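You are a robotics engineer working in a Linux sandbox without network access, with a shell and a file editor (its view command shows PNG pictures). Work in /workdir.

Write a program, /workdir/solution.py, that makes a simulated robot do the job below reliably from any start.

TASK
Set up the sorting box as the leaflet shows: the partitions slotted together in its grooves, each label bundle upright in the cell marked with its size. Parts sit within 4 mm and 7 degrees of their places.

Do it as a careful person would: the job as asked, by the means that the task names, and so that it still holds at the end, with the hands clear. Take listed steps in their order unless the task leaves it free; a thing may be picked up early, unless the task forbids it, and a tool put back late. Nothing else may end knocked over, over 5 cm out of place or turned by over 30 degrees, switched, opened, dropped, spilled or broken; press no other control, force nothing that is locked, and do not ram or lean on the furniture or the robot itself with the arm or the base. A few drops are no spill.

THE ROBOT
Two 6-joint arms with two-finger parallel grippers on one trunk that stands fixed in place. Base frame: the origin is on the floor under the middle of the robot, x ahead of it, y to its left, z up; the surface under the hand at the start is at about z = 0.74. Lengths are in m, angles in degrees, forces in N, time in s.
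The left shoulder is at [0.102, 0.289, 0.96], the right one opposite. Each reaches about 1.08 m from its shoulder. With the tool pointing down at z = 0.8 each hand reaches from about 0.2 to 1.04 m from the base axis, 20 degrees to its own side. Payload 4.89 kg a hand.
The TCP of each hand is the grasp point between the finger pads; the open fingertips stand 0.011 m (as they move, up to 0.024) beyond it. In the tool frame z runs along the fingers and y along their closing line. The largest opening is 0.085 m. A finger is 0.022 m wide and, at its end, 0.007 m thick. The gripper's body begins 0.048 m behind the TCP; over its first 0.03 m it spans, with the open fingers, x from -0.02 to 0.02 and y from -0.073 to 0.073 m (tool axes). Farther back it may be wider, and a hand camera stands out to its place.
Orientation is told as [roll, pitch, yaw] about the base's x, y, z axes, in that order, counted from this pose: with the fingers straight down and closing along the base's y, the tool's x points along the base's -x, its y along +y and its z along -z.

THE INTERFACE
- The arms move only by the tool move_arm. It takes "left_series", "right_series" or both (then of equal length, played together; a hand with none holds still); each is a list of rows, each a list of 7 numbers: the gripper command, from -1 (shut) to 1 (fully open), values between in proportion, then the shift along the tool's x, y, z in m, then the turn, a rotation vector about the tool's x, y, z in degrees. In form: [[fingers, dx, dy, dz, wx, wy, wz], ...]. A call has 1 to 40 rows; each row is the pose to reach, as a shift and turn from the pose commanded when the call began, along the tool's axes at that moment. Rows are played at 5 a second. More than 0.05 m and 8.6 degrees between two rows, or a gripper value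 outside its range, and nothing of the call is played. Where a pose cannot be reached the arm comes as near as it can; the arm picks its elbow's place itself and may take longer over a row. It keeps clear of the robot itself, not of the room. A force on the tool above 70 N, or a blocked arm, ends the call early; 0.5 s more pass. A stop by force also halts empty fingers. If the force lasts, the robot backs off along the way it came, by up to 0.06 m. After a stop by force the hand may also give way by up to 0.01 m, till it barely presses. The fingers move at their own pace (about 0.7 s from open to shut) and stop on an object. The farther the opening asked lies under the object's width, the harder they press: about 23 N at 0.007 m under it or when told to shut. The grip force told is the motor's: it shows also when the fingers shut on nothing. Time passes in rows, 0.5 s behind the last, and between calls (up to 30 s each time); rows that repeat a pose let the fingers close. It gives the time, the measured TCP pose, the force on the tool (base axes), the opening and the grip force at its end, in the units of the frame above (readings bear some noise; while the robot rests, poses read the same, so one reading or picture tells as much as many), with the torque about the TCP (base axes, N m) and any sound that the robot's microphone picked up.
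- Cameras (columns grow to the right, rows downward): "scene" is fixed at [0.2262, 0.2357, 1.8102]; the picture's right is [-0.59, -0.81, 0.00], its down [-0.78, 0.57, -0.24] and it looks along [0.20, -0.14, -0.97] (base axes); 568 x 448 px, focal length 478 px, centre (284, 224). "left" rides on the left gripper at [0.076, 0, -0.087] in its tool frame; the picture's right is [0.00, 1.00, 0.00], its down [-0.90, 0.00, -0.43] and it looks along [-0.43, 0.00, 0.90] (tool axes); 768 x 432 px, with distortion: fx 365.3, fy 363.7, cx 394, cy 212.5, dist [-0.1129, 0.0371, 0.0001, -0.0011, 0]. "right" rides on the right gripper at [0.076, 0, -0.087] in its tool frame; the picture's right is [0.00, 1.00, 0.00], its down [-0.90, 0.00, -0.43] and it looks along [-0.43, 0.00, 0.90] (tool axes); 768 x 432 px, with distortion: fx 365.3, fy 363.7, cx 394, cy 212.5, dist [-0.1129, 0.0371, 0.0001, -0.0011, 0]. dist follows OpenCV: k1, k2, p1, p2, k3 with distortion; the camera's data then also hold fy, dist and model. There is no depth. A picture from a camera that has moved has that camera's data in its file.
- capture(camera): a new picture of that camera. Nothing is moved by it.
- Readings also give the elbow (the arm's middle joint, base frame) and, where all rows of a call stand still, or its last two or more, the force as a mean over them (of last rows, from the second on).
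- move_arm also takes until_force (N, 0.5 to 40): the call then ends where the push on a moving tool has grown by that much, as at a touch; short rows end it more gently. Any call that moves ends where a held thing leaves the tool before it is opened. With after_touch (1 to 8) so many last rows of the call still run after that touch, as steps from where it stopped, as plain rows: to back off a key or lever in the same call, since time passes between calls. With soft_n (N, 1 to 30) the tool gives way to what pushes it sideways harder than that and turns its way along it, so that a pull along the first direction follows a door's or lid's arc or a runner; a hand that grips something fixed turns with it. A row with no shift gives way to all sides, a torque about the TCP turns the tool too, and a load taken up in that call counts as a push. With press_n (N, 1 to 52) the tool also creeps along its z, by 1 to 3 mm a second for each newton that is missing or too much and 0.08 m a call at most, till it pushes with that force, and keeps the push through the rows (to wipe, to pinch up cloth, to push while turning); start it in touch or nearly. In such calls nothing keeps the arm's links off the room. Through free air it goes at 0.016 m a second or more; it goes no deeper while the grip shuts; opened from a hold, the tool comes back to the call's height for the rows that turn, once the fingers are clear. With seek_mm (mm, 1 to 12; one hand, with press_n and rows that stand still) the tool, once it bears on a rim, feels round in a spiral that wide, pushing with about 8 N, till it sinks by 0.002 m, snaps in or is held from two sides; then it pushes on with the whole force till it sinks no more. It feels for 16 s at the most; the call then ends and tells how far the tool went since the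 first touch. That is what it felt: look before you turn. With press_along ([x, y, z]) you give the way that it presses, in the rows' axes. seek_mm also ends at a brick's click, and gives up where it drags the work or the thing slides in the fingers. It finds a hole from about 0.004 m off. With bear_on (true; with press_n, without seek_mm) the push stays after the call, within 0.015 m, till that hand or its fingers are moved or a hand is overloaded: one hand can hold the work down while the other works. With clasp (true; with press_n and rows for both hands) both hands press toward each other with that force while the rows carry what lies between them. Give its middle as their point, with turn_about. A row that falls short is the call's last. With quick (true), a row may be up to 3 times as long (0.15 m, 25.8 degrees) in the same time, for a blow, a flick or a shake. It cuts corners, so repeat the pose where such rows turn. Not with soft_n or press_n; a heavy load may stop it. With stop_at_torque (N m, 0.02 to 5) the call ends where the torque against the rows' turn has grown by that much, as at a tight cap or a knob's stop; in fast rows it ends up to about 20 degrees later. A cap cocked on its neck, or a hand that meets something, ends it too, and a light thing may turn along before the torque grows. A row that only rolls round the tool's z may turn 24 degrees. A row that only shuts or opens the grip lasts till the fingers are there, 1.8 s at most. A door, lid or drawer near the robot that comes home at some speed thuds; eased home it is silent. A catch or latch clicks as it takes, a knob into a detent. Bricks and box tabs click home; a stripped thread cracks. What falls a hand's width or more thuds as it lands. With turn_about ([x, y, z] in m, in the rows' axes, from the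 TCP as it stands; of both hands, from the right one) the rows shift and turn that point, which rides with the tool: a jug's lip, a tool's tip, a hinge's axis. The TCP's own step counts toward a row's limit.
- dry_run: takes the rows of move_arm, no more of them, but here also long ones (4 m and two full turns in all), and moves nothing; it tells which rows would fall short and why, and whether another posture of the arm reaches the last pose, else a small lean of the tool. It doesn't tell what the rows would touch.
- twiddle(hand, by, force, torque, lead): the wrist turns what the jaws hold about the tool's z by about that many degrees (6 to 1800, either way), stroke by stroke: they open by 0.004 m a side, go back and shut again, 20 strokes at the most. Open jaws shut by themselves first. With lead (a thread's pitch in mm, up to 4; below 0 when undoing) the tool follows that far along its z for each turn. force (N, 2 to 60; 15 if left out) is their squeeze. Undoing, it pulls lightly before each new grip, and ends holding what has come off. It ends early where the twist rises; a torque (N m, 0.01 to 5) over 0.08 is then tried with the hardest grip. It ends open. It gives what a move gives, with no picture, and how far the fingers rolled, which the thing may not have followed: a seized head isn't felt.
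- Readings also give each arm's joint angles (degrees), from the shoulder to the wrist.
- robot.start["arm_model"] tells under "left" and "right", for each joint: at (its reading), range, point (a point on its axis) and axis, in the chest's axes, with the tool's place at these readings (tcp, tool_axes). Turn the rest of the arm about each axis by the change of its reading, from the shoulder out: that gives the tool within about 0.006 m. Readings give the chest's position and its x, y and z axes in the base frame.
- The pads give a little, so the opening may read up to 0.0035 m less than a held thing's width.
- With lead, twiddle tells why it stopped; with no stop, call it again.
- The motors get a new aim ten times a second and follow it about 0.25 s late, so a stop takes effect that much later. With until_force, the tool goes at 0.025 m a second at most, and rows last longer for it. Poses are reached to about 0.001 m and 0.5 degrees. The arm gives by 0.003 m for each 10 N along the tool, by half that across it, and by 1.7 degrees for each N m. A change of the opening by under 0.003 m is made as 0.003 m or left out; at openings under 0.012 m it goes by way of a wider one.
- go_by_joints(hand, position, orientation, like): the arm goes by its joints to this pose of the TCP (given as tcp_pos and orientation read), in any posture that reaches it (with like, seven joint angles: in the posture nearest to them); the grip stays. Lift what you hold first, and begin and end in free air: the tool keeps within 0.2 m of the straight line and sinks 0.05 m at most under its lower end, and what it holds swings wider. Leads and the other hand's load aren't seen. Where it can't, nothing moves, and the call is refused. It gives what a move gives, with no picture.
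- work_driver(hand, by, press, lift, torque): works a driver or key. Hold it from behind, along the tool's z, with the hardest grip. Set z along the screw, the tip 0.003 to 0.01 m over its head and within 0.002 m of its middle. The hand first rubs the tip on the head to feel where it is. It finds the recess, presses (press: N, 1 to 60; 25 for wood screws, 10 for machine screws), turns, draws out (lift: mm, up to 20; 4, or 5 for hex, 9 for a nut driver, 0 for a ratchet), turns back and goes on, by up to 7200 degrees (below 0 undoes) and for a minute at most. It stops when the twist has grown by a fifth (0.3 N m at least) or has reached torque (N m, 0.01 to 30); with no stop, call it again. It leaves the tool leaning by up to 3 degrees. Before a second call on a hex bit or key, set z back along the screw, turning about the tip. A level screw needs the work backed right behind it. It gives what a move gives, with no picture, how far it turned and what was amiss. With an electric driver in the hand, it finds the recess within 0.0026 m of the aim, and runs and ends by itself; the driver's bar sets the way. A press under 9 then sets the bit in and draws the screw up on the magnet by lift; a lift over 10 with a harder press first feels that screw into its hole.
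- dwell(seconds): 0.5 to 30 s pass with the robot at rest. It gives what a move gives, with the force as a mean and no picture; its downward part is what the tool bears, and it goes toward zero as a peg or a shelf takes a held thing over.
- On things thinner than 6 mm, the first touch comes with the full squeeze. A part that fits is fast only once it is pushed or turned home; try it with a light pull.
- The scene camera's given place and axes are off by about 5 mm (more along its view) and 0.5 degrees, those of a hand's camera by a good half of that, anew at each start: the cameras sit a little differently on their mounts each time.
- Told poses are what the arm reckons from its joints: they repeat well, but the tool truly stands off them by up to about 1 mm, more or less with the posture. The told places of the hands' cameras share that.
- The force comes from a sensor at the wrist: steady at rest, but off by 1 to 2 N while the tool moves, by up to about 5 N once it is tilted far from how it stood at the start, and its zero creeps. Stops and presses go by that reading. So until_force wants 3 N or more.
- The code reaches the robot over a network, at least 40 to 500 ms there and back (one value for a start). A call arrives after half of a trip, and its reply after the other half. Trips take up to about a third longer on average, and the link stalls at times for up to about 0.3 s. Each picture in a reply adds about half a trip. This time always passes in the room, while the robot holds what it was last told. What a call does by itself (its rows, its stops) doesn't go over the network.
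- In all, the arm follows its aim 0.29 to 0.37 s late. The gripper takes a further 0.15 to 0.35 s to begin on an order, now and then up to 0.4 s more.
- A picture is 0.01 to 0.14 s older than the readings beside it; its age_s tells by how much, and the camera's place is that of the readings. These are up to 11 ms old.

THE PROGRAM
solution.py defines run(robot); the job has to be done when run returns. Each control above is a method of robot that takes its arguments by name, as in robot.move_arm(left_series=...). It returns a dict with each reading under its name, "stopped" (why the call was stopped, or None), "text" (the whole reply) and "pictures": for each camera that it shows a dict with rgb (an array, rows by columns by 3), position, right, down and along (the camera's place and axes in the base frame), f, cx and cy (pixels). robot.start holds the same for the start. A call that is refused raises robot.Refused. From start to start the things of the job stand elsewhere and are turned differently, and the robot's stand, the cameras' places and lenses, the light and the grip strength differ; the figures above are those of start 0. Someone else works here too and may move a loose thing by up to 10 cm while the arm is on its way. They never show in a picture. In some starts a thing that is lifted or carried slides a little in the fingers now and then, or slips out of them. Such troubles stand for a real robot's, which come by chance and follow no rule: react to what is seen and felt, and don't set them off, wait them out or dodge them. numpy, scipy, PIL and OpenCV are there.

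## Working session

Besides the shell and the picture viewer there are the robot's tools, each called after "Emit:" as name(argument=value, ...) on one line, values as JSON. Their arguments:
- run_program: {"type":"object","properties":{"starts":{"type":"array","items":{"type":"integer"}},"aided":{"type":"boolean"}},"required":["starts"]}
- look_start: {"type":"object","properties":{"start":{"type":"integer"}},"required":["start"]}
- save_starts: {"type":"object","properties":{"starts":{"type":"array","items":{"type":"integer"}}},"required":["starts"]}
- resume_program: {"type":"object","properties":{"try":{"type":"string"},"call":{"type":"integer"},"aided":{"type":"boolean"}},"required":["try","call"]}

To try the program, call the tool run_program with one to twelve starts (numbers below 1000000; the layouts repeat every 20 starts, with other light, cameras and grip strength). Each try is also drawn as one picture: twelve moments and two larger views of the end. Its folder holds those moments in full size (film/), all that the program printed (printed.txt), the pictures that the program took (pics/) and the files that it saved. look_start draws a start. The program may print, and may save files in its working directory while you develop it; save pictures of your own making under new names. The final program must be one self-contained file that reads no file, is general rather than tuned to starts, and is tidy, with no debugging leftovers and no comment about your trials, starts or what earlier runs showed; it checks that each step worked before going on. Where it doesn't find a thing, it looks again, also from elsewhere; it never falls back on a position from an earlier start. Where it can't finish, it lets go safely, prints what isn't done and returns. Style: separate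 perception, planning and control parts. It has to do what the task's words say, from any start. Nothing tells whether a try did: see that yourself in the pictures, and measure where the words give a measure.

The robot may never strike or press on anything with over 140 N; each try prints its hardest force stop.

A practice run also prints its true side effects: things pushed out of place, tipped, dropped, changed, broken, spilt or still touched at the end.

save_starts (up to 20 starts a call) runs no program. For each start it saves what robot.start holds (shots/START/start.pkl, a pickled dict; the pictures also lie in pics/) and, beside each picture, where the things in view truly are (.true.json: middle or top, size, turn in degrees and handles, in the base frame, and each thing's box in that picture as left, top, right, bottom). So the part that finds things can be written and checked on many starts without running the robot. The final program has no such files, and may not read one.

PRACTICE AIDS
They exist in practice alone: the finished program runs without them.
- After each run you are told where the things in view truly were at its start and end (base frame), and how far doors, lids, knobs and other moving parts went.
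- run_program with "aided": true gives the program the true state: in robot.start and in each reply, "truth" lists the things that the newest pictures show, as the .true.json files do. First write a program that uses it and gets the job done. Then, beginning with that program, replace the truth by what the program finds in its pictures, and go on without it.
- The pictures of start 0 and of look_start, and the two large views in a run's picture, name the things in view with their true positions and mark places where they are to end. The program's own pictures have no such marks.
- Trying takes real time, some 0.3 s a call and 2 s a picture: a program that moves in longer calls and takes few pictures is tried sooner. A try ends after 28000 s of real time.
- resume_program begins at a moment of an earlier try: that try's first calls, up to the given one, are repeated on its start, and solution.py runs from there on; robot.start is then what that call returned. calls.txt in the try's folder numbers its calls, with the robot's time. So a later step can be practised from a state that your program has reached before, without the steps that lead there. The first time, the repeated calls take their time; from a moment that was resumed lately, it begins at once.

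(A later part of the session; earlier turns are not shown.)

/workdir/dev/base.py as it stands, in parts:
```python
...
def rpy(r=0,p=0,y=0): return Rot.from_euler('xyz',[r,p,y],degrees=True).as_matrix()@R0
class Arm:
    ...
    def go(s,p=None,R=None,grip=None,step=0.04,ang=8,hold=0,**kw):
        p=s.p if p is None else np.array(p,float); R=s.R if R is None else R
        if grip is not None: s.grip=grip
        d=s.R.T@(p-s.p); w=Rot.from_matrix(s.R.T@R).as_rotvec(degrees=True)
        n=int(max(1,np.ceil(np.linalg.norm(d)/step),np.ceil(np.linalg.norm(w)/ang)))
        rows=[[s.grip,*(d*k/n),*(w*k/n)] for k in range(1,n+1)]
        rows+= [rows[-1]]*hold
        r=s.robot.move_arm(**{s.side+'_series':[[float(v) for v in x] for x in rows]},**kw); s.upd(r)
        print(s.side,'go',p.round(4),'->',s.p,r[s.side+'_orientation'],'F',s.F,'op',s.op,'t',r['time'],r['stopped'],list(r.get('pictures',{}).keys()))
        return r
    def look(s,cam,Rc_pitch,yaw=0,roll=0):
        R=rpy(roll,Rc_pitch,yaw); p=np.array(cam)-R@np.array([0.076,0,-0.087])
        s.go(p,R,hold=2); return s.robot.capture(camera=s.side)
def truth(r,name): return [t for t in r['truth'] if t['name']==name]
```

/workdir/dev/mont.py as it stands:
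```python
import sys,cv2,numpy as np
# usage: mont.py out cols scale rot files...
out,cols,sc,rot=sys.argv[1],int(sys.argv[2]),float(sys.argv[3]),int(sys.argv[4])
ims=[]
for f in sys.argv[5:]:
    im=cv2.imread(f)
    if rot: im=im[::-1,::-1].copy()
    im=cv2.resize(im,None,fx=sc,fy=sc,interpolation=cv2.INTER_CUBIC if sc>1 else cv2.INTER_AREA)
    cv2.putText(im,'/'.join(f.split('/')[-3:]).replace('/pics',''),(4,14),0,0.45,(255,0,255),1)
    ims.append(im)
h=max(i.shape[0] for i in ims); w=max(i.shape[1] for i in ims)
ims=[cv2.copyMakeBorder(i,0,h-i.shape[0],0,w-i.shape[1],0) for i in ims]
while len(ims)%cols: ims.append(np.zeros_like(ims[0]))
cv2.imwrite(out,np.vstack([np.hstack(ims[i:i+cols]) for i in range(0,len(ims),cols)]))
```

Emit:
run_program(starts=[0])

```text
start 0: the program ran to its end; ended at 83 s after 64 calls; force stops 0; side effects: none; picture: runs/005_start0/film.png
truly, at the start (base frame, m): long partition middle [0.505, 0.218, 0.766], turned -90.0 degrees; cross partition middle [0.43, 0.218, 0.77], turned -90.0 degrees; cross partition middle [0.355, 0.218, 0.77], turned -90.0 degrees; label bundle middle [0.554, 0.111, 0.773], turned -98.0 degrees; label bundle middle [0.53, 0.01, 0.773], turned -154.0 degrees; label bundle middle [0.534, -0.173, 0.773], turned -54.0 degrees; label bundle middle [0.322, 0.141, 0.773], turned 175.0 degrees; label bundle middle [0.273, -0.003, 0.77], turned -35.0 degrees; label bundle middle [0.319, -0.153, 0.773], turned 45.0 degrees; red t-shirt middle [0.585, -0.328, 0.767], its own corners (two of the hem, then the upper outer ends) [[0.674, -0.308, 0.746], [0.604, -0.249, 0.759], [0.53, -0.24, 0.755], [0.62, -0.429, 0.745]], the middle of its top edge [0.478, -0.295, 0.758], 24% lying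 open; folded teal t-shirt middle [0.435, 0.436, 0.77], turned -89.0 degrees; folded teal t-shirt middle [0.441, 0.441, 0.75], turned -91.0 degrees; sorting box leaflet middle [0.733, 0.048, 0.873], turned -100.0 degrees; shirt tray middle [0.47, -0.335, 0.76], turned -90.0 degrees; sorting box middle [0.43, 0.055, 0.772], turned -90.0 degrees; yellow t-shirt middle [0.36, -0.327, 0.766], its own corners (two of the hem, then the upper outer ends) [[0.416, -0.282, 0.76], [0.413, -0.314, 0.745], [0.357, -0.299, 0.745], [0.414, -0.431, 0.745]], the middle of its top edge [0.326, -0.343, 0.748], 23% lying open
truly, at the end (base frame, m): long partition middle [0.505, 0.218, 0.766], turned -90.0 degrees; cross partition middle [0.355, 0.218, 0.77], turned -90.0 degrees; label bundle middle [0.554, 0.111, 0.773], turned -98.0 degrees; label bundle middle [0.53, 0.01, 0.773], turned -154.0 degrees; label bundle middle [0.534, -0.173, 0.773], turned -54.0 degrees; label bundle middle [0.322, 0.141, 0.773], turned 175.0 degrees; label bundle middle [0.273, -0.003, 0.77], turned -35.0 degrees; label bundle middle [0.319, -0.153, 0.773], turned 45.0 degrees; sorting box middle [0.43, 0.055, 0.772], turned -90.0 degrees; sorting board middle [0.425, 0.06, 0.749], turned -90.0 degrees; sorting box leaflet middle [0.733, 0.048, 0.873], turned -100.0 degrees; red t-shirt middle [0.585, -0.328, 0.767], its own corners (two of the hem, then the upper outer ends) [[0.674, -0.308, 0.746], [0.604, -0.249, 0.759], [0.53, -0.24, 0.755], [0.62, -0.429, 0.745]], the middle of its top edge [0.478, -0.295, 0.758], 24% lying open; shirt tray middle [0.47, -0.335, 0.76], turned -90.0 degrees; yellow t-shirt middle [0.36, -0.327, 0.766], its own corners (two of the hem, then the upper outer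 ends) [[0.416, -0.282, 0.76], [0.413, -0.314, 0.745], [0.357, -0.299, 0.745], [0.414, -0.431, 0.745]], the middle of its top edge [0.326, -0.343, 0.748], 23% lying open; folded teal t-shirt middle [0.435, 0.436, 0.77], turned -89.0 degrees; folded teal t-shirt middle [0.441, 0.441, 0.75], turned -91.0 degrees
29.6, 12.4, 0.0, 115.0, 127.3, 90.0, -60.2] 49.1
down [430.  55. 891.] err [-0.1  0.3  0. ] [0.1 0.2 0.1] [29.6, 12.7, 0.0, 115.2, 127.7, 90.0, -60.2] 50.2
down [430.  55. 888.] err [-0.3  0.4  0. ] [0.1 0.2 0.1] [29.6, 13.0, 0.0, 115.4, 128.2, 90.0, -60.2] 51.4
down [430.  55. 885.] err [-0.3  0.1  0. ] [0.1 0.2 0.1] [29.6, 13.3, 0.0, 115.6, 128.7, 90.0, -60.2] 52.5
down [430.  55. 882.] err [-0.1  0.5  0. ] [0.1 0.2 0.1] [29.6, 13.6, 0.0, 115.8, 129.2, 90.0, -60.2] 53.7
down [430.  55. 879.] err [-0.2  0.3 -0.2] [0.1 0.2 0.1] [29.6, 13.9, 0.0, 116.0, 129.7, 90.0, -60.2] 54.8
down [430.  55. 876.] err [-0.3  0.1  0. ] [0.1 0.2 0.1] [29.6, 14.1, 0.0, 116.2, 130.1, 90.0, -60.2] 56.0
down [430.  55. 873.] err [-0.1  0.1 -0.2] [0.1 0.2 0.1] [29.6, 14.5, 0.0, 116.4, 130.7, 90.0, -60.2] 57.1
up [430.  55. 900.] err [-0.4  0.2  0.3] [0.1 0.2 0.1] [29.6, 11.9, 0.0, 114.6, 126.3, 90.0, -60.2] 58.3
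dn [430.  55. 870.] err [-0.1  0.   0.2] [0.1 0.2 0.1] [29.6, 14.7, 0.0, 116.5, 131.0, 90.0, -60.2] 59.4
up [430.  55. 900.] err [-0.2  0.2  0.6] [0.1 0.2 0.1] [29.7, 11.9, 0.0, 114.6, 126.3, 90.0, -60.2] 60.5
dn [430.  55. 870.] err [-0.1  0.  -0.1] [0.1 0.2 0.1] [29.7, 14.8, 0.0, 116.5, 131.0, 90.0, -60.2] 61.7
up [430.  55. 900.] err [-0.1  0.1  0.2] [0.1 0.2 0.1] [29.7, 11.9, 0.0, 114.6, 126.4, 90.0, -60.2] 62.8
dn [430.  55. 870.] err [-0.1 -0.3 -0.2] [0.1 0.2 0.1] [29.7, 14.8, 0.0, 116.5, 131.1, 90.0, -60.2] 64.0
up [430.  55. 900.] err [-0.4  0.   0.2] [0.1 0.2 0.1] [29.7, 11.9, 0.0, 114.6, 126.3, 90.0, -60.2] 65.1
dn [430.  55. 870.] err [-0.4 -0.4  0.5] [0.1 0.2 0.1] [29.7, 14.7, 0.0, 116.4, 131.0, 90.0, -60.2] 66.3
up [430.  55. 900.] err [-0.5  0.   0.6] [0.1 0.2 0.1] [29.7, 11.8, 0.0, 114.7, 126.3, 90.0, -60.2] 67.4
dn force [430.  55. 870.] err [-0.4 -0.1  0. ] [0.1 0.2 0.1] [29.7, 14.7, 0.0, 116.5, 131.0, 90.0, -60.2] 69.6
up [430.  55. 900.] err [-0.2  0.2  0.2] [0.1 0.2 0.1] [29.7, 11.9, 0.0, 114.6, 126.3, 90.0, -60.2] 70.7
dn force [430.  55. 870.] err [-0.2 -0.1 -0.1] [0.1 0.2 0.1] [29.7, 14.8, 0.0, 116.5, 131.1, 90.0, -60.2] 72.9
up [430.  55. 900.] err [-0.2  0.   0.6] [0.1 0.2 0.1] [29.7, 11.9, 0.0, 114.6, 126.3, 90.0, -60.2] 74.0
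dn slow [430.  55. 870.] err [ 0.2 -0.5  0.1] [0.1 0.2 0.1] [29.7, 14.8, 0.0, 116.4, 131.0, 90.0, -60.2] 78.2
up [430.  55. 900.] err [-0.5  0.   0.2] [0.1 0.2 0.1] [29.7, 11.9, 0.0, 114.7, 126.3, 90.0, -60.2] 79.3
dn slow [430.  55. 870.] err [-0.1 -0.1 -0.3] [0.1 0.2 0.1] [29.7, 14.8, 0.0, 116.5, 131.1, 90.0, -60.2] 83.4
```

```bash
cd /workdir; cat runs/005_start0/printed.txt
```

```text
 [430.  55. 900.] err [-0.8 -0.5  0.2] [0.1 0.2 0.1] [29.7, 11.9, 0.0, 114.6, 126.3, 90.0, -60.2] 3.3
same [430.  55. 900.] err [-0.6 -0.3  0.3] [0.1 0.2 0.1] [29.7, 11.9, 0.0, 114.6, 126.3, 90.0, -60.2] 4.5
same [430.  55. 900.] err [-0.6 -0.3  0.3] [0.1 0.2 0.1] [29.7, 11.9, 0.0, 114.6, 126.3, 90.0, -60.2] 5.6
ax0 [430.3  55.  900. ] err [-0.9 -0.3  0.3] [0.1 0.2 0.1] [29.7, 11.9, 0.0, 114.6, 126.3, 90.0, -60.2] 6.8
ax0 [430.6  55.  900. ] err [0.  0.  0.3] [0.1 0.2 0.1] [29.6, 12.0, 0.0, 114.5, 126.3, 90.0, -60.2] 7.9
ax0 [430.9  55.  900. ] err [-0.3 -0.1  0.3] [0.1 0.2 0.1] [29.6, 12.0, 0.0, 114.5, 126.3, 90.0, -60.2] 9.1
ax0 [431.2  55.  900. ] err [-0.6 -0.1  0.3] [0.1 0.2 0.1] [29.6, 12.0, 0.0, 114.5, 126.3, 90.0, -60.2] 10.2
ax0 [431.5  55.  900. ] err [-0.9 -0.1  0.3] [0.1 0.2 0.1] [29.6, 12.0, 0.0, 114.5, 126.3, 90.0, -60.2] 11.4
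ax0 [431.8  55.  900. ] err [0.4 0.4 0.3] [0.1 0.2 0.1] [29.5, 12.1, 0.0, 114.4, 126.2, 90.0, -60.3] 12.5
ax0 [431.5  55.  900. ] err [0.7 0.4 0.3] [0.1 0.2 0.1] [29.5, 12.1, 0.0, 114.4, 126.3, 90.0, -60.3] 13.7
ax0 [431.2  55.  900. ] err [-0.2  0.   0.1] [0.1 0.2 0.1] [29.6, 12.0, 0.0, 114.5, 126.3, 90.0, -60.3] 14.8
ax0 [430.9  55.  900. ] err [0.2 0.  0. ] [0.1 0.2 0.1] [29.6, 12.0, 0.0, 114.5, 126.3, 90.0, -60.3] 15.9
ax0 [430.6  55.  900. ] err [ 0.4 -0.1  0. ] [0.1 0.2 0.1] [29.6, 12.0, 0.0, 114.5, 126.3, 90.0, -60.3] 17.1
ax0 [430.3  55.  900. ] err [0.8 0.  0. ] [0.1 0.2 0.1] [29.6, 12.0, 0.0, 114.5, 126.3, 90.0, -60.3] 18.2
ax0 [430.  55. 900.] err [0.  0.1 0.4] [0.1 0.2 0.1] [29.7, 11.9, 0.0, 114.6, 126.3, 90.0, -60.2] 19.4
ax1 [430.   55.3 900. ] err [ 0.  -0.2  0.4] [0.1 0.2 0.1] [29.7, 11.9, 0.0, 114.6, 126.3, 90.0, -60.2] 20.5
ax1 [430.   55.6 900. ] err [ 0.  -0.5  0.4] [0.1 0.2 0.1] [29.7, 11.9, 0.0, 114.6, 126.3, 90.0, -60.2] 21.7
ax1 [430.   55.9 900. ] err [ 0.6 -0.1  0.1] [0.1 0.2 0.1] [29.5, 11.9, 0.0, 114.6, 126.3, 90.0, -60.3] 22.8
ax1 [430.   56.2 900. ] err [-0.2  0.   0.2] [0.1 0.2 0.1] [29.5, 11.8, 0.0, 114.8, 126.3, 90.0, -60.3] 23.9
ax1 [430.   56.5 900. ] err [-0.2 -0.3  0.2] [0.1 0.2 0.1] [29.5, 11.8, 0.0, 114.8, 126.3, 90.0, -60.3] 25.1
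ax1 [430.   56.8 900. ] err [-0.2 -0.6  0.2] [0.1 0.2 0.1] [29.5, 11.8, 0.0, 114.8, 126.3, 90.0, -60.3] 26.2
ax1 [430.   56.5 900. ] err [-0.2 -0.3  0.2] [0.1 0.2 0.1] [29.5, 11.8, 0.0, 114.8, 126.3, 90.0, -60.3] 27.4
ax1 [430.   56.2 900. ] err [-0.2  0.   0.2] [0.1 0.2 0.1] [29.5, 11.8, 0.0, 114.8, 126.3, 90.0, -60.3] 28.5
ax1 [430.   55.9 900. ] err [-0.2  0.3  0.2] [0.1 0.2 0.1] [29.5, 11.8, 0.0, 114.8, 126.3, 90.0, -60.3] 29.7
ax1 [430.   55.6 900. ] err [-0.2 -0.3  0.3] [0.1 0.2 0.1] [29.6, 11.9, 0.0, 114.6, 126.3, 90.0, -60.2] 30.8
ax1 [430.   55.3 900. ] err [-0.1  0.1  0.4] [0.1 0.2 0.1] [29.6, 11.9, 0.0, 114.6, 126.3, 90.0, -60.2] 31.9
ax1 [430.  55. 900.] err [-0.1  0.4  0.4] [0.1 0.2 0.1] [29.6, 11.9, 0.0, 114.6, 126.3, 90.0, -60.2] 33.1
ax2 [430.   55.  900.3] err [-0.1  0.4  0.1] [0.1 0.2 0.1] [29.6, 11.9, 0.0, 114.6, 126.3, 90.0, -60.2] 34.2
ax2 [430.   55.  900.6] err [-0.1  0.4 -0.2] [0.1 0.2 0.1] [29.6, 11.9, 0.0, 114.6, 126.3, 90.0, -60.2] 35.4
ax2 [430.   55.  900.9] err [0.  0.2 0.5] [0.1 0.2 0.1] [29.6, 11.8, 0.0, 114.6, 126.1, 90.0, -60.2] 36.5
ax2 [430.   55.  901.2] err [-0.1  0.3  0.2] [0.1 0.2 0.1] [29.6, 11.8, 0.0, 114.6, 126.2, 90.0, -60.2] 37.7
ax2 [430.   55.  901.5] err [-0.1  0.3 -0.1] [0.1 0.2 0.1] [29.6, 11.8, 0.0, 114.6, 126.2, 90.0, -60.2] 38.8
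ax2 [430.   55.  901.8] err [-0.1  0.5  0.6] [0.1 0.2 0.1] [29.6, 11.7, 0.0, 114.5, 126.0, 90.0, -60.2] 40.0
ax2 [430.   55.  901.5] err [-0.2  0.5  0.9] [0.1 0.2 0.1] [29.6, 11.7, 0.0, 114.5, 126.0, 90.0, -60.2] 41.1
ax2 [430.   55.  901.2] err [-0.2  0.3  0. ] [0.1 0.2 0.1] [29.6, 11.8, 0.0, 114.6, 126.2, 90.0, -60.2] 42.2
ax2 [430.   55.  900.9] err [-0.2  0.3  0.3] [0.1 0.2 0.1] [29.6, 11.8, 0.0, 114.6, 126.1, 90.0, -60.2] 43.4
ax2 [430.   55.  900.6] err [-0.2  0.3  0.6] [0.1 0.2 0.1] [29.6, 11.8, 0.0, 114.6, 126.1, 90.0, -60.2] 44.5
ax2 [430.   55.  900.3] err [-0.3  0.2  0. ] [0.1 0.2 0.1] [29.6, 11.9, 0.0, 114.6, 126.3, 90.0, -60.2] 45.7
ax2 [430.  55. 900.] err [-0.3  0.2  0.3] [0.1 0.2 0.1] [29.6, 11.9, 0.0, 114.6, 126.3, 90.0, -60.2] 46.8
down [430.  55. 897.] err [-0.1  0.   0.3] [0.1 0.2 0.1] [29.6, 12.1, 0.0, 114.8, 126.8, 90.0, -60.2] 48.0
down [430.  55. 894.] err [-0.2  0.4  0.2] [0.1 0.2 0.1] [29.6, 12.4, 0.0, 115.0, 127.3, 90.0, -60.2] 49.1
down [430.  55. 891.] err [-0.1  0.3  0. ] [0.1 0.2 0.1] [29.6, 12.7, 0.0, 115.2, 127.7, 90.0, -60.2] 50.2
down [430.  55. 888.] err [-0.3  0.4  0. ] [0.1 0.2 0.1] [29.6, 13.0, 0.0, 115.4, 128.2, 90.0, -60.2] 51.4
down [430.  55. 885.] err [-0.3  0.1  0. ] [0.1 0.2 0.1] [29.6, 13.3, 0.0, 115.6, 128.7, 90.0, -60.2] 52.5
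down [430.  55. 882.] err [-0.1  0.5  0. ] [0.1 0.2 0.1] [29.6, 13.6, 0.0, 115.8, 129.2, 90.0, -60.2] 53.7
down [430.  55. 879.] err [-0.2  0.3 -0.2] [0.1 0.2 0.1] [29.6, 13.9, 0.0, 116.0, 129.7, 90.0, -60.2] 54.8
down [430.  55. 876.] err [-0.3  0.1  0. ] [0.1 0.2 0.1] [29.6, 14.1, 0.0, 116.2, 130.1, 90.0, -60.2] 56.0
down [430.  55. 873.] err [-0.1  0.1 -0.2] [0.1 0.2 0.1] [29.6, 14.5, 0.0, 116.4, 130.7, 90.0, -60.2] 57.1
up [430.  55. 900.] err [-0.4  0.2  0.3] [0.1 0.2 0.1] [29.6, 11.9, 0.0, 114.6, 126.3, 90.0, -60.2] 58.3
dn [430.  55. 870.] err [-0.1  0.   0.2] [0.1 0.2 0.1] [29.6, 14.7, 0.0, 116.5, 131.0, 90.0, -60.2] 59.4
up [430.  55. 900.] err [-0.2  0.2  0.6] [0.1 0.2 0.1] [29.7, 11.9, 0.0, 114.6, 126.3, 90.0, -60.2] 60.5
dn [430.  55. 870.] err [-0.1  0.  -0.1] [0.1 0.2 0.1] [29.7, 14.8, 0.0, 116.5, 131.0, 90.0, -60.2] 61.7
up [430.  55. 900.] err [-0.1  0.1  0.2] [0.1 0.2 0.1] [29.7, 11.9, 0.0, 114.6, 126.4, 90.0, -60.2] 62.8
dn [430.  55. 870.] err [-0.1 -0.3 -0.2] [0.1 0.2 0.1] [29.7, 14.8, 0.0, 116.5, 131.1, 90.0, -60.2] 64.0
up [430.  55. 900.] err [-0.4  0.   0.2] [0.1 0.2 0.1] [29.7, 11.9, 0.0, 114.6, 126.3, 90.0, -60.2] 65.1
dn [430.  55. 870.] err [-0.4 -0.4  0.5] [0.1 0.2 0.1] [29.7, 14.7, 0.0, 116.4, 131.0, 90.0, -60.2] 66.3
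up [430.  55. 900.] err [-0.5  0.   0.6] [0.1 0.2 0.1] [29.7, 11.8, 0.0, 114.7, 126.3, 90.0, -60.2] 67.4
dn force [430.  55. 870.] err [-0.4 -0.1  0. ] [0.1 0.2 0.1] [29.7, 14.7, 0.0, 116.5, 131.0, 90.0, -60.2] 69.6
up [430.  55. 900.] err [-0.2  0.2  0.2] [0.1 0.2 0.1] [29.7, 11.9, 0.0, 114.6, 126.3, 90.0, -60.2] 70.7
dn force [430.  55. 870.] err [-0.2 -0.1 -0.1] [0.1 0.2 0.1] [29.7, 14.8, 0.0, 116.5, 131.1, 90.0, -60.2] 72.9
up [430.  55. 900.] err [-0.2  0.   0.6] [0.1 0.2 0.1] [29.7, 11.9, 0.0, 114.6, 126.3, 90.0, -60.2] 74.0
dn slow [430.  55. 870.] err [ 0.2 -0.5  0.1] [0.1 0.2 0.1] [29.7, 14.8, 0.0, 116.4, 131.0, 90.0, -60.2] 78.2
up [430.  55. 900.] err [-0.5  0.   0.2] [0.1 0.2 0.1] [29.7, 11.9, 0.0, 114.7, 126.3, 90.0, -60.2] 79.3
dn slow [430.  55. 870.] err [-0.1 -0.1 -0.3] [0.1 0.2 0.1] [29.7, 14.8, 0.0, 116.5, 131.1, 90.0, -60.2] 83.4
```

```bash
cd /workdir
cat dev/base.py > solution.py; cat >> solution.py <<'EOF'
def run(robot):
    b=np.array(truth(robot.start,'sorting box')[0]['centre']); b[2]=0.749
    L=Arm(robot,'left'); Rr=Arm(robot,'right')
    out=[]
    Rr.go([0.5,-0.45,1.15])
    L.go([L.p[0],L.p[1],1.14])
    out.append(L.look([0.47,0,1.25],25))
    for c,p,y in [((0,-0.13,0.38),25,0),((-0.15,-0.05,0.33),0,0),((0,0.13,0.38),25,0),((0,0.2,0.33),0,-90),((0,0.076,0.2),0,-90),((-0.076,0,0.2),0,0),((0,-0.076,0.2),0,90),((0,-0.2,0.33),0,90)]:
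        out.append(L.look(b+c,p,y))
    pickle.dump([{k:r[k] for k in('truth','left_tcp_pos','left_orientation','left_opening','left_joint angles')}|{'pic':{k:v for k,v in r['pictures']['left'].items() if k!='rgb'}} for r in out],open('survey.pkl','wb'))
EOF
```

```text
(no output)
```

Emit:
run_program(starts=[22,23], aided=true)

```text
start 22: the program crashed; ended at 33 s after 20 calls; force stops 0; side effects: none; picture: runs/006_start22/film.png
truly, at the start (base frame, m): long partition middle [0.605, 0.168, 0.766], turned -90.0 degrees; cross partition middle [0.53, 0.168, 0.77], turned -90.0 degrees; cross partition middle [0.455, 0.168, 0.77], turned -90.0 degrees; label bundle middle [0.702, -0.167, 0.755], turned 106.0 degrees; label bundle middle [0.534, -0.138, 0.773], turned 148.0 degrees; label bundle middle [0.626, -0.053, 0.773], turned 123.0 degrees; label bundle middle [0.39, 0.092, 0.773], turned -171.0 degrees; label bundle middle [0.648, 0.102, 0.773], turned -60.0 degrees; label bundle middle [0.346, -0.233, 0.755], turned -56.0 degrees; sorting box middle [0.53, 0.005, 0.772], turned -90.0 degrees; folded teal t-shirt middle [0.535, 0.386, 0.77], turned -89.0 degrees; sorting board middle [0.525, 0.01, 0.749], turned -90.0 degrees; folded teal t-shirt middle [0.541, 0.391, 0.75], turned -91.0 degrees; sorting box leaflet middle [0.811, 0.074, 0.873], turned -93.0 degrees; red t-shirt middle [0.685, -0.378, 0.767], its own corners (two of the hem, then the upper outer ends) [[0.774, -0.358, 0.746], [0.704, -0.299, 0.759], [0.63, -0.29, 0.755], [0.72, -0.479, 0.745]], the middle of its top edge [0.578, -0.345, 0.758], 24% lying open; shirt tray middle [0.57, -0.385, 0.76], turned -90.0 degrees
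truly, at the end (base frame, m): long partition middle [0.605, 0.168, 0.766], turned -90.0 degrees; cross partition middle [0.53, 0.168, 0.77], turned -90.0 degrees; cross partition middle [0.455, 0.168, 0.77], turned -90.0 degrees; label bundle middle [0.702, -0.167, 0.755], turned 106.0 degrees; label bundle middle [0.534, -0.138, 0.773], turned 148.0 degrees; label bundle middle [0.626, -0.053, 0.773], turned 123.0 degrees; label bundle middle [0.39, 0.092, 0.773], turned -171.0 degrees; label bundle middle [0.648, 0.102, 0.773], turned -60.0 degrees; label bundle middle [0.346, -0.233, 0.755], turned -56.0 degrees; sorting box middle [0.53, 0.005, 0.772], turned -90.0 degrees; sorting board middle [0.525, 0.01, 0.749], turned -90.0 degrees; yellow t-shirt middle [0.46, -0.377, 0.766], its own corners (two of the hem, then the upper outer ends) [[0.516, -0.332, 0.76], [0.513, -0.364, 0.745], [0.457, -0.349, 0.745], [0.514, -0.481, 0.745]], the middle of its top edge [0.426, -0.393, 0.748], 23% lying open; shirt tray middle [0.57, -0.385, 0.76], turned -90.0 degrees; red t-shirt middle [0.685, -0.378, 0.767], its own corners (two of the hem, then the upper outer ends) [[0.774, -0.358, 0.746], [0.704, -0.299, 0.759], [0.63, -0.29, 0.755], [0.72, -0.479, 0.745]], the middle of its top edge [0.578, -0.345, 0.758], 24% lying open; sorting box leaflet middle [0.811, 0.074, 0.873], turned -93.0 degrees
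right go [ 0.5  -0.45  1.15] -> [ 0.4995 -0.4499  1.1501] [0.2, -0.1, 0.0] F [1.2 0.3 0.2] op 0.0853 t 2.4 None []
left go [0.5275 0.1906 1.14  ] -> [0.5271 0.1908 1.1409] [0.0, -0.2, 0.0] F [ 0.1 -0.5 -0.7] op 0.0853 t 3.9 None []
left go [0.5021 0.     1.139 ] -> [ 0.5021 -0.      1.1377] [-0.2, 25.0, -0.2] F [-1.5 -0.2 -0.2] op 0.0853 t 6.3 None []
left go [ 0.5621 -0.125   1.018 ] -> [ 0.5622 -0.1247  1.0177] [0.2, 25.2, 0.3] F [-1.9 -0.2 -0.1] op 0.0853 t 9.0 None []
left go [ 0.456 -0.045  0.992] -> [ 0.456  -0.0447  0.9926] [0.0, 0.0, -0.1] F [ 0.4 -0.1 -0.6] op 0.0853 t 11.5 None []
left go [0.5621 0.135  1.018 ] -> [0.5621 0.1349 1.0178] [-0.2, 24.8, 0.0] F [-1.5 -0.4 -0.2] op 0.0853 t 14.4 None []
left go [0.53  0.129 0.992] -> [0.5303 0.1293 0.9923] [-0.1, 0.0, -90.1] F [ 0.4 -0.3  0. ] op 0.0853 t 18.5 None []
left go [0.53  0.005 0.862] -> [0.5298 0.0053 0.8611] [-0.1, 0.0, -90.1] F [ 0.  -0.1 -0.6] op 0.0853 t 21.3 None []
left go [0.53  0.005 0.862] -> [0.5301 0.0052 0.8619] [0.2, 0.1, 0.1] F [ 0.1 -0.4 -0.5] op 0.0853 t 25.4 None []
left go [0.53  0.005 0.862] -> [0.53   0.0051 0.8624] [-0.1, -0.1, 90.1] F [ 0.8 -0.6 -0.8] op 0.0853 t 29.5 None []
left go [ 0.53  -0.119  0.992] -> [ 0.5298 -0.1194  0.9925] [-0.1, -0.1, 90.0] F [ 0.5 -0.2 -0.7] op 0.0853 t 32.3 None []
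Traceback (most recent call last):
  File "solution.py", line 34, in run
    pickle.dump([{k:r[k] for k in('truth','left_tcp_pos','left_orientation','left_opening','left_joint angles')}|{'pic':{k:v for k,v in r['pictures']['left'].items() if k!='rgb'}} for r in out],open('survey.pkl','wb'))
                    ~^^^
KeyError: 'left_tcp_pos'

start 23: the program crashed; ended at 34 s after 20 calls; force stops 0; side effects: none; picture: runs/006_start23/film.png
truly, at the start (base frame, m): long partition middle [0.505, 0.068, 0.766], turned -90.0 degrees; cross partition middle [0.43, 0.068, 0.77], turned -90.0 degrees; cross partition middle [0.355, 0.068, 0.77], turned -90.0 degrees; label bundle middle [0.515, -0.047, 0.773], turned 48.0 degrees; label bundle middle [0.247, -0.139, 0.755], turned -126.0 degrees; label bundle middle [0.435, -0.225, 0.773], turned -92.0 degrees; label bundle middle [0.539, -0.179, 0.773], turned 115.0 degrees; label bundle middle [0.458, -0.329, 0.773], turned -176.0 degrees; label bundle middle [0.286, -0.031, 0.773], turned 97.0 degrees; red t-shirt middle [0.585, -0.478, 0.767], its own corners (two of the hem, then the upper outer ends) [[0.674, -0.458, 0.746], [0.604, -0.399, 0.759], [0.53, -0.39, 0.755], [0.62, -0.579, 0.745]], the middle of its top edge [0.478, -0.445, 0.758], 24% lying open; shirt tray middle [0.47, -0.485, 0.76], turned -90.0 degrees; folded teal t-shirt middle [0.435, 0.286, 0.77], turned -89.0 degrees; yellow t-shirt middle [0.36, -0.477, 0.766], its own corners (two of the hem, then the upper outer ends) [[0.416, -0.432, 0.76], [0.413, -0.464, 0.745], [0.357, -0.449, 0.745], [0.414, -0.581, 0.745]], the middle of its top edge [0.326, -0.493, 0.748], 23% lying open; sorting box leaflet middle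 [0.742, -0.111, 0.873], turned -96.0 degrees; folded teal t-shirt middle [0.441, 0.291, 0.75], turned -91.0 degrees; sorting box middle [0.43, -0.095, 0.772], turned -90.0 degrees
truly, at the end (base frame, m): long partition middle [0.505, 0.068, 0.766], turned -90.0 degrees; cross partition middle [0.43, 0.068, 0.77], turned -90.0 degrees; cross partition middle [0.355, 0.068, 0.77], turned -90.0 degrees; label bundle middle [0.515, -0.047, 0.773], turned 48.0 degrees; label bundle middle [0.247, -0.139, 0.755], turned -126.0 degrees; label bundle middle [0.435, -0.225, 0.773], turned -92.0 degrees; label bundle middle [0.539, -0.179, 0.773], turned 115.0 degrees; label bundle middle [0.458, -0.329, 0.773], turned -176.0 degrees; label bundle middle [0.286, -0.031, 0.773], turned 97.0 degrees; sorting box middle [0.43, -0.095, 0.772], turned -90.0 degrees; sorting board middle [0.425, -0.09, 0.749], turned -90.0 degrees; yellow t-shirt middle [0.36, -0.477, 0.766], its own corners (two of the hem, then the upper outer ends) [[0.416, -0.432, 0.76], [0.413, -0.464, 0.745], [0.357, -0.449, 0.745], [0.414, -0.581, 0.745]], the middle of its top edge [0.326, -0.493, 0.748], 23% lying open; sorting box leaflet middle [0.742, -0.111, 0.873], turned -96.0 degrees; shirt tray middle [0.47, -0.485, 0.76], turned -90.0 degrees; red t-shirt middle [0.585, -0.478, 0.767], its own corners (two of the hem, then the upper outer ends) [[0.674, -0.458, 0.746], [0.604, -0.399, 0.759], [0.53, -0.39, 0.755], [0.62, -0.579, 0.745]], the middle of its top edge [0.478, -0.445, 0.758], 24% lying open
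right go [ 0.5  -0.45  1.15] -> [ 0.4996 -0.4504  1.1501] [0.1, -0.1, 0.0] F [ 0.1  0.2 -0.4] op 0.0851 t 1.6 None []
left go [0.543  0.1394 1.14  ] -> [0.5427 0.1392 1.1399] [0.0, 0.0, 0.0] F [-0.1  0.1 -0.6] op 0.0851 t 3.0 None []
left go [0.5021 0.     1.139 ] -> [ 5.0210e-01 -2.0000e-04  1.1388e+00] [0.0, 24.8, 0.0] F [-1.3 -1.   1.5] op 0.0851 t 5.1 None []
left go [ 0.4621 -0.225   1.018 ] -> [ 0.4622 -0.2249  1.0188] [-0.1, 25.2, -0.1] F [-1.9 -1.5  1. ] op 0.0851 t 8.4 None []
left go [ 0.356 -0.145  0.992] -> [ 0.356  -0.1445  0.9921] [0.0, 0.1, 0.0] F [-0.5  0.  -0.1] op 0.0851 t 11.1 None []
left go [0.4621 0.035  1.018 ] -> [0.4615 0.0348 1.0174] [0.0, 25.1, 0.1] F [-1.6 -1.1  1.1] op 0.0851 t 14.2 None []
left go [0.43  0.029 0.992] -> [0.43   0.0291 0.9926] [0.3, 0.1, -90.1] F [-0.1 -0.5  0.3] op 0.0851 t 18.5 None []
left go [ 0.43  -0.095  0.862] -> [ 0.4301 -0.0952  0.8617] [-0.2, 0.1, -90.0] F [-0.4  0.3  0.2] op 0.0851 t 21.4 None []
left go [ 0.43  -0.095  0.862] -> [ 0.43   -0.0951  0.8622] [0.0, 0.1, 0.1] F [-0.1  0.1 -0.3] op 0.0851 t 25.7 None []
left go [ 0.43  -0.095  0.862] -> [ 0.4299 -0.095   0.8621] [-0.3, 0.0, 89.9] F [-0.4  0.2  0.2] op 0.0851 t 30.0 None []
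left go [ 0.43  -0.219  0.992] -> [ 0.4305 -0.2185  0.9926] [0.3, 0.0, 89.9] F [-0.3 -0.1  0. ] op 0.0851 t 33.0 None []
Traceback (most recent call last):
  File "solution.py", line 34, in run
    pickle.dump([{k:r[k] for k in('truth','left_tcp_pos','left_orientation','left_opening','left_joint angles')}|{'pic':{k:v for k,v in r['pictures']['left'].items() if k!='rgb'}} for r in out],open('survey.pkl','wb'))
                    ~^^^
KeyError: 'left_tcp_pos'
```

```bash
cd /workdir; sed -i "s/^        print(s.side,'go'/        if 0: print(s.side,'go'/" dev/base.py; cat dev/base.py > solution.py; cat >> solution.py <<'EOF'
def run(robot):
    b=np.array(truth(robot.start,'sorting box')[0]['centre']); b[2]=0.749
    L=Arm(robot,'left'); Rr=Arm(robot,'right')
    out=[]
    def look(*a):
        r=L.look(*a); out.append({k:L.r[k] for k in('left_tcp_pos','left_orientation','left_opening','left_joint angles')}|{'truth':r['truth'],'pic':r['pictures']['left']})
    Rr.go([0.5,-0.45,1.15])
    L.go([L.p[0],L.p[1],1.14])
    look([0.47,0,1.25],25)
    for c,p,y in [((0,-0.13,0.38),25,0),((-0.15,-0.05,0.33),0,0),((0,0.13,0.38),25,0),((0,0.2,0.33),0,-90),((0,0.076,0.2),0,-90),((-0.076,0,0.2),0,0),((0,-0.076,0.2),0,90),((0,-0.2,0.33),0,90)]:
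        look(b+c,p,y)
    pickle.dump(out,open('survey.pkl','wb'))
    lying=[t for t in robot.start['truth'] if t['name']=='label bundle' and t['tilt']>60]
    if len(lying)==2:
        c=np.array(lying[0]['centre']); d=np.array(lying[1]['centre'])
        L.look(c+[-0.08,0,0.2],0,0)
        L.look(d+[0,0,0.25],0,0)
        L.look(d+[0.06,0.08,0.2],0,-125)
        L.go([0.5,0.05,1.0],rpy(0,0,0))
        Rr.go([0.5,-0.3,1.1],rpy(0,0,90))
        Rr.look([0.48,-0.35,1.08],-65,90)
        L.go(R=rpy(0,0,-90),hold=2); robot.capture(camera='right')
        L.go(grip=0,hold=4); robot.capture(camera='right')
        L.go(grip=-1,hold=4); robot.capture(camera='right')
EOF
```

```text
(no output)
```

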